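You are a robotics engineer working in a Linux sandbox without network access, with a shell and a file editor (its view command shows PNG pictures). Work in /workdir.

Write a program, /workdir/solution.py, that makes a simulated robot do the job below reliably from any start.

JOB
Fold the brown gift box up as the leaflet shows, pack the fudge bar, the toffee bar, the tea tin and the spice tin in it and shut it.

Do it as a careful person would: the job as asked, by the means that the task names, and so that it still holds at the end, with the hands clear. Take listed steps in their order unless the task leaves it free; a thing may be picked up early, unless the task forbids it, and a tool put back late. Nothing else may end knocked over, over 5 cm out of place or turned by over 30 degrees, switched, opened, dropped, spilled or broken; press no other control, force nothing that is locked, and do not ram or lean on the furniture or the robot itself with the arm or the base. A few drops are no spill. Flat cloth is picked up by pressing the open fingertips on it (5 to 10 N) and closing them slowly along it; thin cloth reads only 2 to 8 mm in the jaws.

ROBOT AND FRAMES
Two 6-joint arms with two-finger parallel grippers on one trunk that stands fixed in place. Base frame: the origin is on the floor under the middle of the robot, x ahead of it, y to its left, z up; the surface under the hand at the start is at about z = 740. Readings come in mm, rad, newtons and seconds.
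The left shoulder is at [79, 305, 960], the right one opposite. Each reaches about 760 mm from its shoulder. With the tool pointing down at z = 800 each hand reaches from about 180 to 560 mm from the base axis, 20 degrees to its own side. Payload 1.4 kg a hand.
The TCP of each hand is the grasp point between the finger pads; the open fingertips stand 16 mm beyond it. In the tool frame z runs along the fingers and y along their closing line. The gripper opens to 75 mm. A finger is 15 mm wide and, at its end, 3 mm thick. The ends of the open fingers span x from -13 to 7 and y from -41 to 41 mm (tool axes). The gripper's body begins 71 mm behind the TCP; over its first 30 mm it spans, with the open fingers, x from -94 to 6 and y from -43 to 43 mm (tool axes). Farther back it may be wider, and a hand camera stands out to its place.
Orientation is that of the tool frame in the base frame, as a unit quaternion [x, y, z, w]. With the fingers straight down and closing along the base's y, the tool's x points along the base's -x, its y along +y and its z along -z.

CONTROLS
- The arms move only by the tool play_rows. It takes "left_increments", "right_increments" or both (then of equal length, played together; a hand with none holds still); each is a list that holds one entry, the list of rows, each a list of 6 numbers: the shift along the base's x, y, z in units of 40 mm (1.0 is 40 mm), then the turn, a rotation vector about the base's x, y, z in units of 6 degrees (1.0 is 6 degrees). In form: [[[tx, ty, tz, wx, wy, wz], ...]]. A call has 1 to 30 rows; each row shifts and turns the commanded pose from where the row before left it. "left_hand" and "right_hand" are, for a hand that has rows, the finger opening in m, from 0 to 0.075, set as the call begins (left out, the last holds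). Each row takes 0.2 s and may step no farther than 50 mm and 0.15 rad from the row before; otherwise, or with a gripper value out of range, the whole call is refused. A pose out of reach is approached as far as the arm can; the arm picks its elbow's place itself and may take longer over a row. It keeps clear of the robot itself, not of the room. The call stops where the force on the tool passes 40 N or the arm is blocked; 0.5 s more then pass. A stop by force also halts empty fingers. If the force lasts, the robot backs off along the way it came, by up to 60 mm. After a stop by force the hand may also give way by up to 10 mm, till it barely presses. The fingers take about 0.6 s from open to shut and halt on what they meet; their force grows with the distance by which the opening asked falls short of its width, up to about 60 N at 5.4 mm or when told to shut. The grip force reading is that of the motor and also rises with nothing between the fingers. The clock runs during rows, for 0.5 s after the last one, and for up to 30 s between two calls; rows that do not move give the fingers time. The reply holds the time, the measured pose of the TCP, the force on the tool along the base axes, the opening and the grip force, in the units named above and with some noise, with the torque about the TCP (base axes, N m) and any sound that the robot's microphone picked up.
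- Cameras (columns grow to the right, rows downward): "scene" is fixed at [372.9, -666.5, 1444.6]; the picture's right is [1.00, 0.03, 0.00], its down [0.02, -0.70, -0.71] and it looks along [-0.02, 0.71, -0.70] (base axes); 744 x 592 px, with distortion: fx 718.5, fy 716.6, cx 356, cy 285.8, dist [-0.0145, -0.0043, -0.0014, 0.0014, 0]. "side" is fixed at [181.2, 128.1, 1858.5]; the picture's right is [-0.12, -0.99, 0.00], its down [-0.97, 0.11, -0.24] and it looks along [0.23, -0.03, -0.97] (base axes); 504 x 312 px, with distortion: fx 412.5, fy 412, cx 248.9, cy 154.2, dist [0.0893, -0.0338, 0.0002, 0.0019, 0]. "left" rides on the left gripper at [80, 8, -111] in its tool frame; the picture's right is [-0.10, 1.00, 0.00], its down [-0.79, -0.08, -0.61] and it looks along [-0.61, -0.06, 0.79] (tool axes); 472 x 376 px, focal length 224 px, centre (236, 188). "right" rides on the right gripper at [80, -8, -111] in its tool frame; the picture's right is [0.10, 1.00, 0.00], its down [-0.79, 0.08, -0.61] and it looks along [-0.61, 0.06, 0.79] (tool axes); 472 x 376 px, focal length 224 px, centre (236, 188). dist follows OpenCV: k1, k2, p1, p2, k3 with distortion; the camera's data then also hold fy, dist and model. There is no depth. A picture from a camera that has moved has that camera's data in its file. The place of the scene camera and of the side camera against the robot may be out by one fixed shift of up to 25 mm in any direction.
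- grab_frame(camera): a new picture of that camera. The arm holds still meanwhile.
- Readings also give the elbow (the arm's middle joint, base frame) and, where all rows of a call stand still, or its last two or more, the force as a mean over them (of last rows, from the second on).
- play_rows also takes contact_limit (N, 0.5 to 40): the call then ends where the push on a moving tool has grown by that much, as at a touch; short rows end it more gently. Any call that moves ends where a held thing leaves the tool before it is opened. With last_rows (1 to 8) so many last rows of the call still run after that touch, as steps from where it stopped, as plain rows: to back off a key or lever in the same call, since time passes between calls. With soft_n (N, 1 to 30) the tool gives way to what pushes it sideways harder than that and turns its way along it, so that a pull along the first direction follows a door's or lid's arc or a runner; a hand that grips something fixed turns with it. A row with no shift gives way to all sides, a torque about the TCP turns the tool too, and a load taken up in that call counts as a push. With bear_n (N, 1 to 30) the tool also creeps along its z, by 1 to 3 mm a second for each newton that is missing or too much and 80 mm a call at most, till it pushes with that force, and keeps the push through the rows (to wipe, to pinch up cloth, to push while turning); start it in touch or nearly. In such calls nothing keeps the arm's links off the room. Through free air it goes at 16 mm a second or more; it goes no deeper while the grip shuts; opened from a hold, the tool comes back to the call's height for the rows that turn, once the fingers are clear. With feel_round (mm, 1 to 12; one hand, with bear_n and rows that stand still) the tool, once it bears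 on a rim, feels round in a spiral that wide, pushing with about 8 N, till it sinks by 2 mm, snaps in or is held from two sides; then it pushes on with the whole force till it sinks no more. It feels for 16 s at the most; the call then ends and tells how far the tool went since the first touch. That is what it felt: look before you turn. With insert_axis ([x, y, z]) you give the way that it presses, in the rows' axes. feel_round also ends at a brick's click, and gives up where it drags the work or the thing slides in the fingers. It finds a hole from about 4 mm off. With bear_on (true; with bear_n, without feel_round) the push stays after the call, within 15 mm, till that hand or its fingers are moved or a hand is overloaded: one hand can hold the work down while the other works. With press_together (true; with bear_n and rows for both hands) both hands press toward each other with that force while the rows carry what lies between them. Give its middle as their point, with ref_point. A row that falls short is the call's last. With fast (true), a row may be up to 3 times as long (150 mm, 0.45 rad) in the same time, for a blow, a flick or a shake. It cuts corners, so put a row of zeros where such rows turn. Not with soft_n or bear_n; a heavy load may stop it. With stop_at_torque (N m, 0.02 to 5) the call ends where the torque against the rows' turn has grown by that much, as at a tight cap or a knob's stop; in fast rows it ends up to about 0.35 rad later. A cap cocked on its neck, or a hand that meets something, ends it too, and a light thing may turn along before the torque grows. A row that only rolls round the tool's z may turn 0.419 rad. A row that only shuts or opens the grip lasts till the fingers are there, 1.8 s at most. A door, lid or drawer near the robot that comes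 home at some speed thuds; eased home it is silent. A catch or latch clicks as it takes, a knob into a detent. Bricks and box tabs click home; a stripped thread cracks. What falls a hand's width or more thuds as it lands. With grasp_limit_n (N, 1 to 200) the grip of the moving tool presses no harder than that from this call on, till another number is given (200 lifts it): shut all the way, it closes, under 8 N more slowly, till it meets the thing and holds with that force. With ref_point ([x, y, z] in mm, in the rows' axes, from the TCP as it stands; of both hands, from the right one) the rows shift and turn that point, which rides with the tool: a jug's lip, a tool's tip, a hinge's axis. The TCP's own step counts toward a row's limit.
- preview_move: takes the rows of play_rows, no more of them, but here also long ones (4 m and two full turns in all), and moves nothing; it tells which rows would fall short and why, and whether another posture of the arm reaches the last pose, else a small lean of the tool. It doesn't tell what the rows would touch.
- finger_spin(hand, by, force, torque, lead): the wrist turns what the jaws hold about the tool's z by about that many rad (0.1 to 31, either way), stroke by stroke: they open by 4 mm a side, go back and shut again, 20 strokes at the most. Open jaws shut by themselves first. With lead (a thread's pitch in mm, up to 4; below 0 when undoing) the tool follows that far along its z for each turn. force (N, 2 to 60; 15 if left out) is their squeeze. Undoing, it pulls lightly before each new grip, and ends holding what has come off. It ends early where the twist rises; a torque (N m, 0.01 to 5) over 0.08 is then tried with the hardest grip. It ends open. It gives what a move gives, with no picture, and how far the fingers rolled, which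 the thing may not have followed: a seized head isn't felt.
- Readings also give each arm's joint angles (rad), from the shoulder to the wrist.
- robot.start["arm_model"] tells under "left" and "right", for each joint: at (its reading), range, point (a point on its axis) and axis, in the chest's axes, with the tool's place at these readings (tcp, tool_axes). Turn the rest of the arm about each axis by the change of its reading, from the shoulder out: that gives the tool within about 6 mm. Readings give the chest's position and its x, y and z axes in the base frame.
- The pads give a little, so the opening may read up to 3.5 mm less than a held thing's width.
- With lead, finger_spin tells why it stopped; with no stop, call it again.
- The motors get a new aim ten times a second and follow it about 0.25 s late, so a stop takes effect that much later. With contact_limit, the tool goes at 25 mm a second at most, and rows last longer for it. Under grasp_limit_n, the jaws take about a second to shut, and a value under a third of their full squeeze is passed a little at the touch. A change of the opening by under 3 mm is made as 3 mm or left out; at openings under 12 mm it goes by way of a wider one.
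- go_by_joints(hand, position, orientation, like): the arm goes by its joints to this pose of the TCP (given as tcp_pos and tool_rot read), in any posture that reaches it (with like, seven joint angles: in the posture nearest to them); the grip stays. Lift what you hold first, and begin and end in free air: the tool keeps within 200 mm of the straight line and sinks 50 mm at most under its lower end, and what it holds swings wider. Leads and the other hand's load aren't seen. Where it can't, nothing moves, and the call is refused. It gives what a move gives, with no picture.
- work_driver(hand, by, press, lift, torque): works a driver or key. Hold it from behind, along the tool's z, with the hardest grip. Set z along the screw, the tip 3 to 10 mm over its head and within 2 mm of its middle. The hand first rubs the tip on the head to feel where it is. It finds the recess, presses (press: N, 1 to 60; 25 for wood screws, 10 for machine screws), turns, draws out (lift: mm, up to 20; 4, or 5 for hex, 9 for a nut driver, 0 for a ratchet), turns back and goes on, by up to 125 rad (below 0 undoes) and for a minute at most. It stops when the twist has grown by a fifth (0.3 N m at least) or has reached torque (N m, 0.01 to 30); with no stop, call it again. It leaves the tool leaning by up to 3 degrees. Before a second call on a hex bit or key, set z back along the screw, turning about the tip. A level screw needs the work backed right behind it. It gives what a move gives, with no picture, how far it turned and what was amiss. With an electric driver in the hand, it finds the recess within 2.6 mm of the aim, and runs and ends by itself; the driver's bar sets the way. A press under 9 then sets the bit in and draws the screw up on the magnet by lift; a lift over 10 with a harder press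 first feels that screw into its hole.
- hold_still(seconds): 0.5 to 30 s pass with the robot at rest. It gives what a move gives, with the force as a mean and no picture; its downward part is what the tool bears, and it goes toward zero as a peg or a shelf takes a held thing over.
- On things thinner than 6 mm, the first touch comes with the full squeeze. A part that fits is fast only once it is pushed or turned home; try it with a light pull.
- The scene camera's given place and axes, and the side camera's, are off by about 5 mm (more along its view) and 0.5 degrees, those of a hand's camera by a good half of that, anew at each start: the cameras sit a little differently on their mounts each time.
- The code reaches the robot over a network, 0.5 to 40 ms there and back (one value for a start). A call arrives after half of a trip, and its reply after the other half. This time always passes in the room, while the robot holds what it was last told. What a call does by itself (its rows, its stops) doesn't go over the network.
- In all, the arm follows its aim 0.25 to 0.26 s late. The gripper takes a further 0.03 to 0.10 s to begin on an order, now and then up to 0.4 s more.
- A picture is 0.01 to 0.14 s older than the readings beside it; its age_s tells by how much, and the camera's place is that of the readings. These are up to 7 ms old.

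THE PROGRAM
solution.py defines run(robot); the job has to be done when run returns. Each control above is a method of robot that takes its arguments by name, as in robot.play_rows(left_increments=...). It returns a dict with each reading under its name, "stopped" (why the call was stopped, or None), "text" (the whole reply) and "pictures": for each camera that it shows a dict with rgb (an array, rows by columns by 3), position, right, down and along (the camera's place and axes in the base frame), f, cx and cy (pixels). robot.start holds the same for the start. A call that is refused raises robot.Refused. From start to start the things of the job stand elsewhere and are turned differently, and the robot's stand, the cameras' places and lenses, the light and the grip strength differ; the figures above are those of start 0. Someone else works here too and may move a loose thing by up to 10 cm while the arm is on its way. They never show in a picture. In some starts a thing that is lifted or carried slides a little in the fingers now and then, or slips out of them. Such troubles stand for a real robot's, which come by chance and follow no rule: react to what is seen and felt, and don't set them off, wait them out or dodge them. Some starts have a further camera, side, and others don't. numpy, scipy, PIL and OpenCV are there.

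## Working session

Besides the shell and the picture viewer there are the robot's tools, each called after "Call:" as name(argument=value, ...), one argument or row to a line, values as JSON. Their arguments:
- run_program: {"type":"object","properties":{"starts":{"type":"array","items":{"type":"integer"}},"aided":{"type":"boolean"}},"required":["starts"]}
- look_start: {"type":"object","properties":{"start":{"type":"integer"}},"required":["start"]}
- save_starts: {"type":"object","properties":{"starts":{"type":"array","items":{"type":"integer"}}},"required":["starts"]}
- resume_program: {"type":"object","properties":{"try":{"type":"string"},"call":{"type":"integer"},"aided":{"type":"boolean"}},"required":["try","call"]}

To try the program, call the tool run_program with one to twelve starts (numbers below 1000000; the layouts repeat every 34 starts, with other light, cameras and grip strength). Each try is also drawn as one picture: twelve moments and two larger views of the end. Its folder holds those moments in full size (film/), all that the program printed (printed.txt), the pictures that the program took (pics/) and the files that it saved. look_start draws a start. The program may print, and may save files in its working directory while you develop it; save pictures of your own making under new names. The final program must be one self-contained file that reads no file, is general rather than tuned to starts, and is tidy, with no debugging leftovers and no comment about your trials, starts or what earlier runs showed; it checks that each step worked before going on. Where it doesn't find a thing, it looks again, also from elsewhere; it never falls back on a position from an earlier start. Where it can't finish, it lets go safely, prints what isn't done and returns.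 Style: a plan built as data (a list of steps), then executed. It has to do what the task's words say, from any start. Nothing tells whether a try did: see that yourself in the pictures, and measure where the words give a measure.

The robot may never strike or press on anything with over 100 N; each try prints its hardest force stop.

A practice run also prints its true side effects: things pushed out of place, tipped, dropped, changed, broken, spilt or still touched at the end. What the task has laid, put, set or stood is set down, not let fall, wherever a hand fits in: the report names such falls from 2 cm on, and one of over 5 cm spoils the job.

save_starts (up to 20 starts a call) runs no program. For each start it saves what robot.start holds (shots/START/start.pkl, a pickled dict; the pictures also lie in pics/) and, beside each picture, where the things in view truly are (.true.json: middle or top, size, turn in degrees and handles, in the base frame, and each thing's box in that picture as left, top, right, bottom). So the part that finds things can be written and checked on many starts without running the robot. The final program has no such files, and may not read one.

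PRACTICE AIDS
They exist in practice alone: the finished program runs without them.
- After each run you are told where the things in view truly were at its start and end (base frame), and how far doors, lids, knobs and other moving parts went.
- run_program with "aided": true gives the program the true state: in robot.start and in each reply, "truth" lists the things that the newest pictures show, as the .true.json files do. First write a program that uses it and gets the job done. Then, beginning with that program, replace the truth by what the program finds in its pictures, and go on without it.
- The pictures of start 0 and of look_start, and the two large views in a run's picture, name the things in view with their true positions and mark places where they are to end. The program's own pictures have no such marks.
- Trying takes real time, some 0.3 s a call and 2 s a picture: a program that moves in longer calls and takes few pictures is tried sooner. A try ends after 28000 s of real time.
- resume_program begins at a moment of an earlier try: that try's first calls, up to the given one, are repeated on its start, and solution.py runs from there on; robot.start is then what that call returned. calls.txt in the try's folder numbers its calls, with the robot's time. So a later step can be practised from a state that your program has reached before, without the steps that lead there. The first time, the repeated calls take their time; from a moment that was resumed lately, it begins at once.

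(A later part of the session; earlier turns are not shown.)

```bash
cd /workdir && cat src/d_fold.py
```

```text
# ---------------------------------------------------------------- folding

ENDS = {'front': -1, 'lid': 1}
SIDE_HOLDS = [('lid', 35), ('front', -25), ('lid', 55), ('front', -55), ('lid', 0), ('front', 0)]
FRONT = ('front wall', 'wall top', 'inner wall')
FRONT_STATES = [(90, 90, 90), (52, 50, 42), (20, 40, 30), (45, 15, 5), (22, 0, 0)]
LID_UP, LID_DOWN = [(30, 0), (46, 20), (48, 46), (70, 40)], [(88, 68), (88, 80), (88, 91)]
BLANK_MIDDLE, BLANK_RADIUS = 70, 170
NEAREST_STAND = 360
Pin = namedtuple('Pin', 'y tilt lean')


def ray(angle):
    return np.array([cos(angle), 0, sin(angle)])


def spring_back(angle):
    """The angle that a crease keeps after it has been folded so far."""
    return 0.585 * (angle - 12)


def width_of(panel):
    return (np.subtract(PANELS[panel].outline, PANELS[panel].crease) @ PANELS[panel].out).max()


def on_lid(back, lid, along):
    """A point on the outside of the lid, in the axes of the back crease."""
    return UP * CARD / 2 + 51 * ray(back) + along * ray(back + lid) + 4 * ray(back + lid - 90)


def bends(panel, *angles):
    return [{panel: angle} for angle in angles]


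class Folding:
    """The hand work on the card. The 'front' hand works at the front wall's end of the box, the 'lid' hand at the other."""

    def site(self, origin, out, along):
        """Axes on the table at a place of the blank."""
        return self.box @ frame(np.array([[*out, 0], [*along, 0], UP]).T, (*origin, 0))

    def crease(self, panel, hand=None, at=0):
        """Axes on a crease: x outward over the panel, y along the crease toward the hand's camera."""
        (x, y), out = PANELS[panel].crease, PANELS[panel].out
        return self.site((x, at), out, (0, ENDS[hand])) if out[0] else self.site((at, y), out, (-1, 0))

    def stand(self, x, aside=100):
        """The pose in which the box lies across in front of the robot, with the middle of its floor at x."""
        return frame(np.diag([1, self.mirror, 1]), (x, -self.mirror * aside, TABLE))

    def rim(self):
        return place_each((self.box @ panel_poses(self.angles))[RIM_PANEL], RIM)

    def travel(self, arm, goal, grip=None):
        self.hands.travel(arm, goal, max(70, self.rim()[:, 2].max() - TABLE + 25), grip)

    def park(self, *arms):
        for arm in arms:
            goal = way(on_table(330, arm.side * 320, 90 - 70 * arm.side), (0, 0, 190), lean=20)
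            shift, spin = gap(arm.goal.pose, goal.pose)
            if norm(shift) > 45 or norm(spin) > 0.3:
                self.hands.travel(arm, goal, 190, grip=75)

    def approach(self, arm, goal, grip):
        """Goes to a goal that is given in terms of the box's place, until the box is seen to be still there."""
        for _ in range(3):
            aim = goal()
            self.travel(arm, arm.nearest(aim), grip)
            self.look(arm, pinned=self.other(arm).goal.wrench.any())
            if norm(gap(aim.pose, goal().pose)[0]) < 20:
                return
        raise Trouble('the box does not stay put')

    def pry(self, arm, crease, width, strokes, load):
        """Raises the edge of a flat panel: one fingertip pins the card, the other bites the edge and rolls up.

        Gives the narrowest opening that the jaws came to.
        """
        move, foot, openings = self.hands.move, width - 69, [75]

        def stance(roll, opening=75, press=0, brace=0, share=0.0):
            return way(crease, (foot, 0, CARD), roll, 0, opening / 2, (-brace, 0, -press), opening * share)

        def stroke(first, roll, bite):
            share = 0.12 if first else 0.02
            move(arm, stance(first, 75, load, 1, share), grip=75, swing=6)
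            move(arm, [stance(first, 75, load, 2, share), stance(first, 69, load, bite / 2, share)], grip=0, grasp_limit_n=bite, rest=1)
            for angle in range(8, roll + 1, 8):
                goal = stance(angle, arm.width - 2, load, bite / 2)
                if arm.width > 45 and arm.margin([goal]) > 3:
                    move(arm, goal, swing=2.7)
            openings.append(arm.width)
            move(arm, stance(np.degrees(np.arcsin(crease[:3, 0] @ arm.goal.pose[:3, 2])), 70, load, 2), grip=70)

        move(arm, way(crease, (width - 32, 0, 15)), step=15)
        move(arm, stance(-2.5), step=6)
        with suppress(Trouble):
            for first, (roll, bite) in zip((-2.5, 0), strokes):
                stroke(first, roll, bite)
        move(arm, stance(0), swing=6, grip=75)
        return min(openings)

    def pinch(self, panel, hand, at, lean=0):
        """Shuts the jaws on a raised panel, which stands it up between them; gives the hand's way for each angle of the fold.

        On a shallow panel the fingers point a little inward, so that its edge does not slip off the outer one.
        """
        arm, move, shallow = self.arm(hand), self.hands.move, self.angles[panel] < 35
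        edge = width_of(panel) * cos(self.angles[panel])
        middle, end = (edge - 26, 8) if shallow else (0.6 * edge, 0)

        def astride(tilt, height=0, share=1.0):
            low = 4 + 7 * sin(lean) - 30 * sin(share * tilt)
            return way(self.crease(panel, hand, at), (end + share * (middle - end), 0, low + height), share * tilt, lean)

        tilt = next((t for t in range(-10 if shallow else 0, 0, 2) if arm.margin([astride(t, 20), astride(t)]) > 6), 0)
        self.approach(arm, lambda: astride(0, 60), 75)
        move(arm, [astride(tilt, 20), astride(tilt, 5)])
        move(arm, astride(tilt))
        move(arm, [astride(tilt, 0, share) for share in (1, 1, 0.8, 0.4, 0)], grip=0, rest=2)
        crease = self.crease(panel, hand, at)
        for _ in range(2):
            if arm.width > 3.5:
                move(arm, way(crease, (end, 0, arm.tip(crease)[2]), lean=lean, force=(0, 0, -2)))
        require(0.8 < arm.width < 5, f'the {panel} is not between the fingers')
        move(arm, way(crease, (0, 0, arm.tip(crease)[2]), lean=lean, force=(0, 0, -4)))
        reach, self.angles[panel] = arm.tip(crease)[2], max(self.angles[panel], spring_back(90))
        return lambda by, press=4: way(self.crease(panel, hand, at), reach * ray(by) + UP * 2 * (press == 0), by - 90, lean,
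                                       force=(0, 0, -press))

    def choose_hold(self, panel, holds):
        """The first hand and place along a panel's crease that are well within reach; draws the box nearer if there are none."""
        def margin(hold):
            arm, crease = self.arm(hold[0]), self.crease(panel, *hold)
            goals = [way(crease, (25, 0, 20)), way(crease, (0, 0, 4))]
            if self.angles[panel] < 15:
                goals += [way(crease, (-18, 0, CARD), roll, 0, 37 - roll / 3, (-roll / 5, 0, -22)) for roll in (-3, 24)]
            return min(arm.margin(goals), (80 + arm.side * crease[1, 3]) / 4, 7)

        for _ in range(4):
            if max(map(margin, holds)) > 3:
                return max(holds, key=margin)
            self.draw_near()
        raise Trouble(f'the {panel} is out of reach')

    def draw_near(self):
        """Slides and turns the box some way toward where it is worked on, with fingertips that press on its floor or lid."""
        options = []
        for arm, y, lean in product(self.hands.arms, (-35, 25, 170, 235), (10, 30, 50)):
            spot = place(self.box, (0, y, 0))
            site, shift = on_table(*spot[:2], heading(spot - arm.base) + 90), place(self.stand(400), (0, y, 0)) - spot
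            toward, length = unit(shift) @ site[:3, :3], np.clip(norm(shift), 20, 110)
            stages = ((0, 25, 0, 0), (0, 5, 0, 0), (0, 5, 0, 7), (10, 5, 4.5, 7), (length, 5, 4.5, 7), (length, 5, 0, 0), (length, 30, 0, 0))
            path = [way(site, toward * far + UP * height, lean=lean, force=toward * pull - UP * press) for far, height, pull, press in stages]
            if arm.margin(path, 0) > 4:
                options.append((norm(shift) - lean - norm(spot - arm.base) / 4, arm, path, y, unit(shift) * (length - 15)))
        require(options, 'the box is out of reach')
        _, arm, path, y, shift = max(options, key=lambda option: option[0])
        self.park(self.other(arm))
        self.travel(arm, path[0], 0)
        self.hands.move(arm, path[1:], step=8)
        lever, spot = self.box[:3, 1] * (y - BLANK_MIDDLE), frame(origin=(0, y, 0))
        swing = np.degrees(np.cross(lever, shift)[2] / (lever @ lever + BLANK_RADIUS ** 2))
        self.box = nudged(self.box @ spot, (*shift[:2], swing)) @ inverse(spot)
        self.travel(arm, arm.nearest(Way(frame(origin=UP * 80) @ path[-1].pose)))
        self.look(arm)

    def drag(self, arm, hold, goal):
        start, path = self.box, []
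        for share in np.linspace(0, 1, 5):
            self.box = between(start, goal, share)
            path.append(hold())
        self.hands.move(arm, path, step=15, swing=4)

    def grip_tray(self, at):
        """Takes the locked tray by the top of its near side, above the sweets; gives the hand's way for each tilt of the tray."""
        arm = self.arm('front')

        def held(angle, press=3, height=34):
            crease = self.crease('back wall')
            grip = way(self.crease('near side', 'front', at), (0, 0, height), lean=lean, force=(0, 0, -press))
            return Way(crease @ frame(turn((0, 1, 0), angle)) @ inverse(crease) @ grip.pose, grip.wrench)

        for lean in 50, 35, 20, 5:
            if arm.margin([held(0), held(0, 0, 70)], 40) > 3:
                break
        self.park(self.other(arm))
        self.approach(arm, lambda: held(0, 0, 75), 40)
        self.hands.move(arm, held(0, 0))
        self.hands.move(arm, grip=0, rest=3)
        require(0.8 < arm.width < 5, 'the near side is not between the fingers')
        return held

    def shift_box(self, x, aside=100):
        """Slides the box back to where it is worked on, if it has left that place."""
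        shift, spin = gap(self.box, self.stand(x, aside))
        if abs(shift[0]) < 14 and abs(shift[1]) < 25 and np.degrees(norm(spin)) < 5:
            return
        if self.angles['inner wall'] == 90:
            hand, at, held = 'front', -20, self.grip_tray(-20)
            self.drag(self.arm(hand), lambda: held(0, 0), self.stand(x, aside))
        else:
            hand, at = self.choose_hold('near side', SIDE_HOLDS[1:])
            self.park(self.other(self.arm(hand)))
            bent = self.pinch('near side', hand, at)
            self.drag(self.arm(hand), lambda: bent(90, 0), self.stand(x, aside))
        self.hands.move(self.arm(hand), grip=40, rest=2)
        self.inspect(hand, at)

    def gauge(self, panel, hand, at, steep):
        """Measures how far a panel stands up: from above if it may be steep, from further in if it is shallow."""
        arm = self.arm(hand)
        self.park(self.other(arm))
        self.travel(arm, arm.nearest(way(self.crease(panel, hand, at), (-35 if steep else -135, 0, 85))), 75)
        self.look(arm, [bends(panel, 15, 45, 65) if steep else bends(panel, 4, 20)])
        if steep and self.angles[panel] < 38:
            self.gauge(panel, hand, at, False)

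    def fold_panel(self, panel, holds, angle, folded_at, left_at):
        """Pries a panel up, folds it so far over that it stays up, and slides the box to where it is needed next."""
        if self.doubts:
            self.gauge(panel, *self.choose_hold(panel, holds), True)
        self.doubts = [bends(panel, 4, 20, 45, 65)]
        for attempt in range(6):
            if self.angles['near side'] > 35 and self.box[0, 3] < NEAREST_STAND:
                self.shift_box(378)
            hand, at = self.choose_hold(panel, holds)
            arm, width = self.arm(hand), width_of(panel)
            self.park(self.other(arm))
            if self.angles[panel] > 17 - attempt:
                break
            self.approach(arm, lambda: way(self.crease(panel, hand, at), (width - 32, 0, 60)), 75)
            strokes = [(16, 12), (32, 10)] if self.angles[panel] < 7 else [(40, 10)]
            narrowest = self.pry(arm, self.crease(panel, hand, at), width, strokes, 25 if attempt else 22)
            self.gauge(panel, hand, at, narrowest < 44)
        bent = self.pinch(panel, hand, at)
        self.drag(arm, lambda: bent(90, 0), self.stand(folded_at))
        angle = next((by for by in range(angle, 90, -3) if arm.margin([bent(90), bent(by)], 0) > 3), 90)
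        self.hands.move(arm, [bent(by) for by in np.linspace(90, angle, 6)], swing=6, rest=1)
        path, self.angles[panel] = [bent(by) for by in np.linspace(angle, 90, 4)], spring_back(angle)
        self.box = self.stand(left_at)
        self.hands.move(arm, [*path, bent(90, 0)], swing=7, step=15)
        self.hands.move(arm, grip=40, rest=2)
        self.gauge(panel, hand, at, True)
        require(self.angles[panel] > min(spring_back(angle) - 18, 45), f'the {panel} does not stay up')

    def pin(self, hand, y, tilt, lean):
        """Lets the other hand pin the card to the table, with shut fingers that lean away from this hand."""
        arm, end = self.other(self.arm(hand)), ENDS[hand]
        self.travel(self.arm(hand), way(self.site((0, y + 170 * end), (1, 0), (0, end)), (0, 0, 90), lean=25))
        site = self.site((0, y), (0, end), (-1, 0))
        self.travel(arm, way(site, (0, 0, 25), tilt, lean), 0)
        self.hands.move(arm, [way(site, (0, 0, 5), tilt, lean, force=(0, 0, -press)) for press in (0, 16)], step=8)

    def press_over(self, panel, hand, at, angle, push, lean):
        """Presses a raised panel over with the fingertips, harder and harder, until it has reached an angle."""
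        arm, width, rest = self.arm(hand), width_of(panel), self.angles[panel]
        radius, corner = width - 12, np.array([3, 0, CARD / 2 + 7 * sin(lean)])
        self.approach(arm, lambda: way(self.crease(panel, hand, at), (width * cos(rest) + 18, 0, 75), lean=lean), 0)
        crease = self.crease(panel, hand, at)

        def against(by, force=0.0):
            return way(crease, radius * ray(by) + CARD / 2 * ray(by - 90) + corner, lean=lean, force=ray(by + 88) * force)

        def reached():
            return heading((arm.tip(crease) - corner)[::2]) % 360 + 2

        self.hands.move(arm, way(crease, (width * cos(rest) + 18, 0, radius * sin(rest)), lean=lean))
        self.hands.move(arm, [against(by, np.clip((by - rest) / 90, 0, 0.55) * push) for by in (min(rest, 80), 85, 100, 115, 130)]
                        + [against(138, push)], step=10)
        for force in push * np.arange(4, 9) / 3:
            before = reached()
            self.hands.move(arm, against(min(angle, before + 6), force), rest=1)
            if before > angle - 4:
                break
        self.angles[panel] = spring_back(min(angle, reached()))
        self.hands.move(arm, [against(by) for by in (135, 110, 80)], step=15)

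    def sweep_ear(self, ear, hand):
        """Sweeps an ear round its crease, well past square. It is pushed low and far out, so that the side stays put."""
        arm, side, end = self.arm(hand), PANELS[PANELS[ear].parent].out[0], ENDS[hand]
        rest, wall = min(0, self.angles[ear]), self.angles[PANELS[ear].parent]

        def hinge():
            return self.site((side * 85, end * 75.8), (-side, 0), (0, end))

        def sweep(angle, tilt, push=0.0):
            radius, inward, height = (np.interp(angle, (0, 40, 90, 140), v) for v in ((45, 46, 43, 40), (0, 2, 0, -3), (18, 20, 23, 23)))
            point = (radius * sin(angle) + inward - 5 * cos(angle), radius * cos(angle) + np.interp(angle, (0, 30), (3, 7)), height)
            return way(hinge(), point, np.interp(angle, (50, 130), (tilt, 0)), 36, force=(push * cos(angle), -push * sin(angle), 0))

        def outside(tilt, height=18):
            return way(hinge(), (58 * sin(rest) - 40 * cos(wall) - 18, 58 * cos(rest) - 9, height), tilt * (side < 0), 36)

        tilt = next((t for t in range(20, 0, -4) if arm.margin([outside(t), sweep(0, t)], 0) > 4), 0)
        self.approach(arm, lambda: outside(tilt, 72), 0)
        self.hands.move(arm, arm.nearest(outside(tilt)), step=15)
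        self.hands.move(arm, [sweep(angle, tilt, 0.5 + angle / 120) for angle in np.linspace(0, 166, 8)], step=18, rest=1)
        self.hands.move(arm, [sweep(angle, 0) for angle in range(135, 59, -25)], step=20)
        self.angles[ear] = spring_back(162)

    def square_up(self, panels, hand, pin, at, stroke, *details):
        """Works on some panels, while the other hand pins the card, until they are seen to stay about square."""
        edges = [PANELS[panel].parent for panel in panels if panel.endswith('ear')] + list(panels)
        self.inspect(hand, at, edges=edges)
        for least in 80, 78, 72:
            slack = [panel for panel in panels if self.angles[panel] < least]
            if slack:
                self.shift_box(390)
                self.pin(hand, *pin)
                for panel in slack:
                    stroke(self, panel, hand, *details)
                self.inspect(hand, at, edges=edges)
        require(min(self.angles[panel] for panel in panels) > 65, 'a panel does not stay folded')

    def straighten(self, side):
        """Pinches a side, which the work on its ears has pushed outward, upright again."""
        arm = self.arm('front')
        self.shift_box(390)
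        self.park(self.other(arm))
        self.hands.move(arm, self.pinch(side, 'front', -25)(94), rest=1)
        self.hands.move(arm, grip=40, rest=2)
        self.inspect('front', -75, edges=[side])
        require(self.angles[side] > 72, f'the {side} does not stay up')

    def start_front(self):
        """Tips the box onto its front wall, which the table then bends up far enough for a finger to get under it."""
        arm = self.arm('front')
        self.shift_box(390)
        self.park(self.other(arm))
        held, crease = self.pinch('near side', 'front', -25, -5)(88, 3), self.crease('front wall')
        path = [Way(crease @ frame(turn((0, 1, 0), angle)) @ inverse(crease) @ held.pose, held.wrench) for angle in range(0, 61, 15)]
        self.hands.move(arm, path, swing=7.5, rest=1)
        self.hands.move(arm, path[-2::-1], swing=7.5)
        self.hands.move(arm, grip=40, rest=2)
        self.angles['front wall'] = 20
        self.inspect('front', -170, [bends('front wall', 5, 25)])
        require(self.angles['front wall'] > 11, 'the front wall does not stay up')

    def roll_front(self):
        """Scoops the front wall up and rolls the inner wall over the ears, with the other finger behind the front wall."""
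        arm, move, crease = self.arm('front'), self.hands.move, self.crease('front wall')
        wall, bend = self.angles['front wall'], np.clip(self.angles['wall top'] + self.angles['inner wall'], 0, 125)

        def scoop(angle):
            return way(crease, 88 * ray(angle), np.interp(angle, (40, 80), (-45, -30)), force=ray(angle + 90) * min(2, angle / 25))

        def over(wall, bend, push, clear=CARD / 2):
            point = 52.4 * ray(wall) + 6.7 * ray(wall + min(bend, 100)) + 35 * ray(wall + bend) + clear * ray(wall + bend - 90)
            return way(crease, point, np.interp(bend, (100, 150), (-30, 0)), shift=25, force=ray(wall + bend + 90) * push)

        if wall + bend < 62:
            self.travel(arm, way(crease, (125, 0, 60), -45), 0)
            move(arm, way(crease, (112, 0, 14), -45))
            move(arm, [scoop(angle) for angle in range(10, 71, 20)] + [way(crease, (28, 0, 68), -30)], step=14)
            move(arm, grip=50, rest=1)
        else:
            self.travel(arm, over(wall, bend, 0, 20), 50)
            move(arm, [over(angle, bend, 1.5) for angle in np.linspace(wall, 85, 4)], step=8)
        move(arm, over(90, bend, 2.5))
        move(arm, [over(90, by, 4.5 + by / 100) for by in np.linspace(bend, 150, 7)[1:]], step=6, swing=4)

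    def seat_tabs(self):
        """Squeezes the inner wall against the front wall, low down, and slides its tabs down into their slots."""
        arm, move, crease = self.arm('front'), self.hands.move, self.crease('front wall')
        for tilt, widest in (-4, 11), (-8, 12), (0, 14), (-8, 14):
            move(arm, [way(crease, (-9, 0, 18)), way(crease, (-9, 0, 10))], grip=28, step=6)
            move(arm, way(crease, (-5, 0, 17), tilt), grip=0, step=3, rest=2)
            if 5 < arm.width < widest:
                move(arm, way(crease, (-4, 0, 15), 4, force=(6, 0, 0)), grip=0, grasp_limit_n=11, rest=2)
                move(arm, way(crease, (-4, 0, 10), 4, force=(6, 0, -22)), step=0.5, rest=2)
                move(arm, way(crease, (-4, 0, 8), 2))
            if self.has_clicked():
                break
        move(arm, way(crease, (-6, 0, 8)), grip=24 if self.has_clicked() else 75)
        move(arm, [way(crease, (-6, 0, 70)), way(crease, (25, 0, 100))], step=15)

    def has_clicked(self):
        return 'click' in self.hands.heard

    def looks_rolled_in(self, y):
        self.inspect('front', y, self.doubts)
        return self.angles['front wall'] > 78 and sum(self.angles[panel] for panel in FRONT) > 235

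    def lock_front(self):
        if not (self.has_clicked() or self.doubts and self.looks_rolled_in(-180) and self.looks_rolled_in(-110)):
            self.doubts = [[dict(zip(FRONT, state)) for state in FRONT_STATES]]
            self.shift_box(390)
            self.pin('front', 5, 30, 15)
            self.roll_front()
            self.seat_tabs()
            require(self.has_clicked(), 'the tabs have not clicked home')
        self.doubts = []
        self.angles.update(dict.fromkeys([*FRONT, 'near side', 'far side', 'near front ear', 'far front ear'], 90))
        self.inspect('front', -110)
        arm, top = self.arm('front'), self.site((0, -73), (1, 0), (0, -1))
        self.hands.move(arm, way(top, (0, 0, 68)))
        self.hands.move(arm, [way(top, (0, 0, 54), force=(0, 0, -press)) for press in (0, 24)], step=5, rest=2)
        height = arm.tip(top)[2]
        self.hands.move(arm, [way(top, (0, 0, 54)), way(top, (0, 0, 80))])
        require(abs(height - 53) < 9, 'the front wall is not pressed home')

    def raise_back(self):
        """Tips the tray onto its back wall, which the table thus folds up, and sets it down where both hands reach it."""
        arm, move = self.arm('front'), self.hands.move
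        self.doubts = [bends('back wall', 5, 20, 35, 50)]
        self.shift_box(388)
        held = self.grip_tray(20)

        def tipped(angle, press):
            self.box = self.stand(385, 100 + 1.7 * angle)
            return held(angle, press)

        move(arm, [tipped(0, 0), *[tipped(angle, 3) for angle in range(11, 89, 11)]], swing=7, rest=4)
        move(arm, [tipped(angle, 1) for angle in range(77, -1, -11)], swing=7)
        self.box, self.angles['back wall'] = self.stand(385, 30), 32
        move(arm, held(0, 0))
        move(arm, grip=40, rest=2)
        self.inspect('front', -20, self.doubts)
        require(self.angles['back wall'] > 20, 'the back wall does not stay up')

    def swing_lid(self):
        """Pushes the lid up and over with one finger; the other one ends behind the back wall, as a brace."""
        arm, holder, move = self.arm('lid'), self.arm('front'), self.hands.move
        crease, rest = self.crease('back wall'), self.angles['back wall']

        def behind(back, lid, along, tilt, torque=170):
            return way(crease, on_lid(back, lid, along), tilt, shift=35, force=ray(back + lid + 100) * torque / along)

        corner = on_lid(rest, self.angles['lid'], 148)
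        self.hands.travel(holder, way(crease, (-150, 0, 70), 55), height=90, grip=0)
        move(holder, [way(crease, (-150, 0, 52), 55, force=(0, 0, -press)) for press in (0, 12)], step=8)
        self.hands.travel(arm, way(crease, corner + (35, 0, -22), -20, shift=35), height=corner[2] + 75, grip=70)
        path = [behind(back, 0, 126, np.interp(back, (50, 90), (-30, -45)), 130) for back in range(90, int(rest) + 15, -15)]
        path += [way(crease, corner + (-8, 0, -22), -20, shift=35)]
        move(arm, path[::-1] + [behind(90, lid, along, -45) for lid, along in ((10, 80), (22, 52), (36, 50), (50, 50))], step=18)
        move(holder, [Way(holder.goal.pose), way(crease, (-175, 0, 70), 55), way(crease, (-195, 0, 110), 45)])
        move(arm, behind(90, 65, 50, -45), step=5, rest=1)
        self.angles.update({'back wall': 90, 'lid': 65})
        self.look(holder, [bends('lid', 42, 62)], pinned=True)
        if self.angles['lid'] < 52:
            move(arm, [behind(90, 30, 50, -45, 0), way(crease, (140, 0, 90), -30, shift=35)], step=15)
            self.angles.update({'back wall': 46, 'lid': 20})
            raise Trouble('a wing does not go in')

    def tuck_flap(self):
        """Straddles the lid's corner, so that one finger steers the flap in behind the front wall, and presses the lid home."""
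        arm, brace, move, crease = self.arm('front'), self.arm('lid'), self.hands.move, self.crease('back wall')
        lid, self.angles['flap'] = self.angles['lid'], 90

        def fork(lid, inward, push=0, press=0, rise=0):
            return way(crease, on_lid(90, lid, 148 - inward) + UP * (rise - 3), 22, shift=-18.5, force=(push, 0, -press))

        def behind(lid, press):
            return way(crease, on_lid(90, lid, 52), -36, shift=35, force=(0, 0, -press))

        move(arm, [fork(lid, -35, rise=35), fork(lid, 15, rise=35)], grip=37)
        move(arm, [fork(lid, 15), fork(65, 15, 0, 1), fork(66, 32, 5, 1.5)], step=6, rest=1)
        move(arm, fork(79, 30, 4, 3), step=6, rest=1)
        move(brace, behind(82, 6))
        move(arm, [fork(79, 22), fork(79, 5, rise=35)], step=10)
        move(brace, behind(90, 14), rest=1)
        move(arm, way(crease, (-135, 0, 85), 30), grip=0)
        move(arm, [way(crease, (-132, 0, 56), 30, force=(0, 0, -press)) for press in (2, 18)], step=8, rest=2)
        move(arm, [way(crease, (-132, 0, height), 30) for height in (56, 120)])
        move(brace, [behind(90, 0), Way(frame(origin=UP * 70) @ behind(90, 0).pose)])
        self.angles['lid'] = 90

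    def is_shut(self):
        """Measures the lid, which is down if it hides the sweets. Its green print could pass for the tea tin."""
        arm = self.overlook('front', -40)
        picture = self.picture(arm)
        shown = [self.holds(found.site) for name in SWEETS if name != 'tea tin' for found in sight_sweet(picture, SWEETS[name])]
        down = self.angles['flap'] == 90 and not any(shown)
        self.look(arm, [[{'back wall': back, 'lid': lid} for back, lid in (LID_DOWN if down else LID_UP)]])
        return down and self.angles['back wall'] + self.angles['lid'] > 170

    def shut_lid(self):
        if not self.is_shut():
            self.shift_box(385, 30)
            self.swing_lid()
            self.tuck_flap()
            require(self.is_shut(), 'the lid does not stay shut')
```

```bash
cd /workdir && cat src/e_pack.py src/f_job.py
```

```text
# ---------------------------------------------------------------- packing

Grip = namedtuple('Grip', 'arm spin lean')
SLOTS = {(False, 'front'): (-36, -28), (True, 'front'): (36, -34), (False, 'lid'): (36, 32), (True, 'lid'): (-36, 38)}
FREE_SPOT = np.array([430, 400])


def fits_box(name, spin, lean):
    """Whether a sweet that is gripped this way can be set down between the walls."""
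    return 0 <= lean <= 20 and (SWEETS[name].round or spin % 180 == 0)


def brushes(pose, points):
    """Whether the open hand in a pose would touch one of some points."""
    x, y, z = place(inverse(pose), points).T
    height = TIP[2] - z
    fingers = (height > -3) & (x < 12) & (x > -14 - height) & (abs(y) < 48 + height / 8)
    return (fingers & (x > -100) | (np.hypot(x - 80, z + 111) < 35) & (abs(y) < 40)).any()


class Packing:
    """Moves the sweets."""

    def obstacles(self, but):
        """Points on the raised edges of the box and on the sweets."""
        rim = self.rim()
        tops = [place(site, corners_of(SWEETS[name])[1::2]) for name, site in self.sweets.items() if name != but]
        return np.vstack([rim[rim[:, 2] > TABLE + 8], *[(top[:, None] * 2 + top).reshape(-1, 3) / 3 for top in tops]])

    def choose_grip(self, name, site):
        """The handiest grip on a sweet at a site that is within reach and clear of the other things, if there is one."""
        points, options = self.obstacles(name), []
        for arm, spin, lean in product(self.hands.arms, range(0, 360, 15 if SWEETS[name].round else 90), range(-30, 51, 10)):
            toward = arm.base - site[:3, 3]
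            twisted = abs((heading(site[:, 1]) + spin - heading(toward) + 180) % 360 - 180)
            if twisted < 125 and norm(toward) < 530 + 5 * abs(lean):
                awkward = 200 * (not fits_box(name, spin, lean)) + 30 * (not fits_box(name, spin, 0))
                options.append((norm(toward) / 8 + abs(lean - 10) + twisted / 8 + awkward, Grip(arm, spin, lean)))
        for _, grip in sorted(options, key=lambda option: option[0]):
            path = [self.over(site, grip, height) for height in (35, 10)]
            if not brushes(path[1].pose, points) and grip.arm.margin(path) > 4:
                return grip
        return None

    def rake(self, name):
        """Pushes a sweet some way with the shut fingertips, as nearly toward the free side of the table as they can."""
        spot, points = self.sweets[name][:3, 3], self.obstacles(name)
        arm = self.hands.arms[int(spot[1] < 0)]
        outward, free = spot - arm.base, unit((*FREE_SPOT * (1, arm.side), TABLE) - spot)
        for slant, tilt in product(sorted(range(-40, 41, 10), key=abs), range(0, 66, 13)):
            toward = turn(UP, slant) @ free
            sense = 1 if np.cross(outward, toward)[2] > 0 else -1
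            path = [way(on_table(*(spot + toward * far)[:2], heading(sense * outward)), UP * height, sense * tilt)
                    for far, height in ((-50, 45), (-50, 10), (25, 10), (15, 45))]
            if norm((points - spot + toward * 50)[:, :2]).min() > 20 and arm.margin(path, 0) > 1:
                self.park(self.other(arm))
                self.travel(arm, arm.nearest(path[0]), 0)
                self.hands.move(arm, path, step=8)
                self.park(arm)
                return self.find_sweets([name])
        raise Trouble(f'the {name} cannot be reached')

    def over(self, site, grip, height, along=0):
        return way(site @ frame(turn(UP, grip.spin)), (0, along, height), lean=grip.lean)

    def holds(self, site):
        return (abs(place(inverse(self.box), site[:3, 3])[:2]) < (68, 62)).all()

    def is_packed(self, name):
        return self.holds(self.sweets[name])

    def hover(self, name):
        """Brings a hand over a sweet and sees it there; gives the grip, or None if the sweet is in the folded box."""
        for _ in range(5):
            site = self.sweets[name]
            if self.is_packed(name) and self.angles['front wall'] > 70:
                return None
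            grip = self.choose_grip(name, site)
            if not grip:
                self.rake(name)
                continue
            self.park(self.other(grip.arm))
            self.travel(grip.arm, grip.arm.nearest(self.over(site, grip, 65, 55 * sin(grip.lean))), 75)
            if self.spot_sweets(self.picture(grip.arm), [name]):
                self.park(grip.arm)
                self.find_sweets([name])
                continue
            shift, spin = gap(site, self.sweets[name])
            swing = 0 if SWEETS[name].round else (np.degrees(spin[2]) + 90) % 180 - 90
            site = self.sweets[name] = frame(origin=shift) @ site @ frame(turn(UP, swing))
            if norm(shift) < 15 and abs(swing) < 15 and grip.arm.margin([self.over(site, grip, 35), self.over(site, grip, 10)]) > 1:
                return grip
        raise Trouble(f'the {name} does not stay put')

    def carry(self, name, grip, target, height):
        """Takes the sweet under the hand, sets it down at a target and looks at it there."""
        arm, move, source = grip.arm, self.hands.move, self.sweets[name]
        move(arm, self.over(source, grip, 35))
        move(arm, self.over(source, grip, 10), step=12)
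        move(arm, grip=0, grasp_limit_n=15, rest=5)
        require(abs(arm.width - SWEETS[name].size[grip.spin % 180 == 90]) < 7, f'the {name} is not between the fingers')
        _, along, low = arm.tip(source @ frame(turn(UP, grip.spin)))
        self.put_back = arm, self.over(source, grip, low, along), height
        self.hands.travel(arm, arm.nearest(self.over(target, grip, min(height, 75), along)), height)
        move(arm, self.over(target, grip, low - 1, along), step=12)
        self.put_back, self.sweets[name] = None, on_table(*target[:2, 3], heading(target[:, 0]))
        move(arm, grip=arm.width + 11, rest=1)
        move(arm, [self.over(target, grip, 35, along), arm.nearest(self.over(target, grip, 65, along))])
        move(arm, grip=75)
        require(not self.spot_sweets(self.picture(arm), [name]), f'the {name} is not where it was put')

    def is_in_the_way(self, spot, room):
        """Whether a spot lies where the box will be slid along or worked on."""
        outline = place(inverse(self.box), self.rim())[::3]
        swept = np.vstack([place(between(self.box, self.stand(380), share), outline) for share in np.linspace(0, 1, 8)])
        return norm(swept[:, :2] - spot).min() < 50 + room or spot[0] < 585 + room and -370 - room < spot[1] * self.mirror < 320 + room

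    def set_aside(self, name, grip):
        """Moves the sweet under the hand to a free spot from which it can be packed."""
        others = [site[:2, 3] for other, site in self.sweets.items() if other != name]

        def cost(spot):
            crowd = max(0, 125 - min(norm(spot - other) for other in others))
            return crowd * 10 + 500 * self.is_in_the_way(spot, 15) + norm(spot - FREE_SPOT * (1, grip.arm.side))

        spots = np.array(list(product(range(370, 531, 20), range(340, 561, 20)))) * (1, grip.arm.side)
        for spot, swing in product(sorted(spots, key=cost)[:20], (90, 0, 180)):
            target = on_table(*spot, heading(spot - grip.arm.base[:2]) + swing - grip.spin)
            if grip.arm.margin([self.over(target, grip, 10), self.over(target, grip, 45)]) > 4:
                return self.carry(name, grip, target, max(45, self.obstacles(name)[:, 2].max() - TABLE + 22))
        raise Trouble(f'there is no room for the {name}')

    def clear_way(self):
        self.park(*self.hands.arms)
        self.spot_sweets(self.picture(), SWEETS)
        for name in sorted(SWEETS, key=lambda name: not SWEETS[name].round):
            grip = self.is_in_the_way(self.sweets[name][:2, 3], 0) and self.hover(name)
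            if grip:
                self.set_aside(name, grip)

    def pack(self, name):
        grip = self.hover(name)
        if grip and not fits_box(name, *grip[1:]):
            self.set_aside(name, grip)
            grip = self.hover(name)
        if grip:
            own = 'lid' if grip.arm is self.arm('lid') else 'front'
            taken = [place(inverse(self.box), site[:3, 3]) for other, site in self.sweets.items() if self.is_packed(other)]
            slots = [SLOTS[SWEETS[name].round, end] for end in sorted(ENDS, key=lambda end: end != own)]
            slot = max(slots, key=lambda slot: min([50] + [norm(spot[:2] - slot) for spot in taken]))
            target = on_table(*place(self.box, (*slot, 0))[:2], heading(self.box[:, 1] * ENDS[own]) - 90 - grip.spin)
            self.carry(name, grip, frame(origin=UP * CARD) @ target, 80 if own == 'front' else self.rim()[:, 2].max() - TABLE + 45)
        require(self.is_packed(name), f'the {name} is not in the box')


# ---------------------------------------------------------------- the job

class Job(Looking, Folding, Packing):
    def __init__(self, robot):
        self.robot, self.hands = robot, Hands(robot)
        self.box, self.mirror, self.angles, self.sweets = None, 1, dict(FLAT), {}
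        self.scene, self.put_back, self.doubts, self.dice = None, None, [], np.random.default_rng(0)

    def arm(self, hand):
        return self.hands.arms[int(ENDS[hand] * self.mirror < 0)]

    def other(self, arm):
        return self.hands.arms[arm.side > 0]

    def let_go(self):
        """Sets down what is held, eases off and draws both hands away."""
        if self.put_back and self.put_back[0].width > 15:
            with suppress(Trouble):
                self.hands.travel(*self.put_back)
        self.put_back = None
        for arm in self.arm('front'), self.arm('lid'):
            with suppress(Trouble):
                here = arm.pose
                self.hands.move(arm, Way(here), grip=75 if arm.width > 0.8 else None, rest=2)
                self.hands.move(arm, arm.nearest(Way(here @ frame(origin=(0, 0, -60)))), step=12)
        for arm in self.arm('front'), self.arm('lid'):
            with suppress(Trouble):
                self.park(arm)

    def take_stock(self):
        """Finds everything anew after a mishap."""
        if self.scene is not None:
            self.spot_sweets(self.picture(), [name for name in self.sweets if not self.is_packed(name)])
            with suppress(Trouble):
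                self.inspect('front', -60, self.doubts)

    def execute(self, step):
        self.doubts = []
        for attempt in range(ATTEMPTS):
            try:
                if attempt:
                    self.take_stock()
                step.action(self, *step.details)
                return True
            except (Trouble, self.robot.Refused, ValueError, IndexError, cv2.error) as trouble:
                print(f'{step.title}: {trouble}')
                self.let_go()
        return False


Step = namedtuple('Step', 'title action details', defaults=[()])
ATTEMPTS = 6
PLAN = [
    Step('find the box', Job.calibrate),
    Step('find the sweets', Job.find_sweets),
    Step('make room', Job.clear_way),
    Step('fold the near side up', Job.fold_panel, ('near side', SIDE_HOLDS, 120, 375, 380)),
    Step('fold the far side up', Job.fold_panel, ('far side', [('front', -20), ('front', -50)], 140, 370, 390)),
    Step('square the sides', Job.square_up, (('far side', 'near side'), 'front', Pin(55, 25, 20), -75, Job.press_over, -30, 160, 9, 30)),
    Step('fold the front ears in', Job.square_up, (('far front ear', 'near front ear'), 'front', Pin(55, 25, 20), -75, Job.sweep_ear)),
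    Step('fold the back ears in', Job.square_up, (('far back ear', 'near back ear'), 'lid', Pin(-10, 30, 15), 75, Job.sweep_ear)),
    Step('straighten the far side', Job.straighten, ('far side',)),
    Step('start the front wall', Job.start_front),
    Step('lock the front wall', Job.lock_front),
    Step('fold the near wing', Job.fold_panel, ('near wing', [('lid', 218)], 120, 385, 385)),
    Step('fold the far wing', Job.fold_panel, ('far wing', [('lid', 218)], 120, 385, 388)),
    Step('fold the flap', Job.fold_panel, ('flap', [('lid', 0)], 135, 385, 388)),
    Step('square the wings', Job.square_up, (('far wing', 'near wing'), 'lid', Pin(145, 30, 0), 240, Job.press_over, 222, 172, 6, 20)),
    Step('fold the back wall up', Job.raise_back),
    *[Step(f'pack the {name}', Job.pack, (name,)) for name in SWEETS],
    Step('shut the lid', Job.shut_lid),
]


def run(robot):
    job = Job(robot)
    for number, step in enumerate(PLAN):
        if not job.execute(step):
            print('Not done:', ', '.join(step.title for step in PLAN[number:]))
            return
    job.let_go()
    print('The box is folded, packed and shut.')
```

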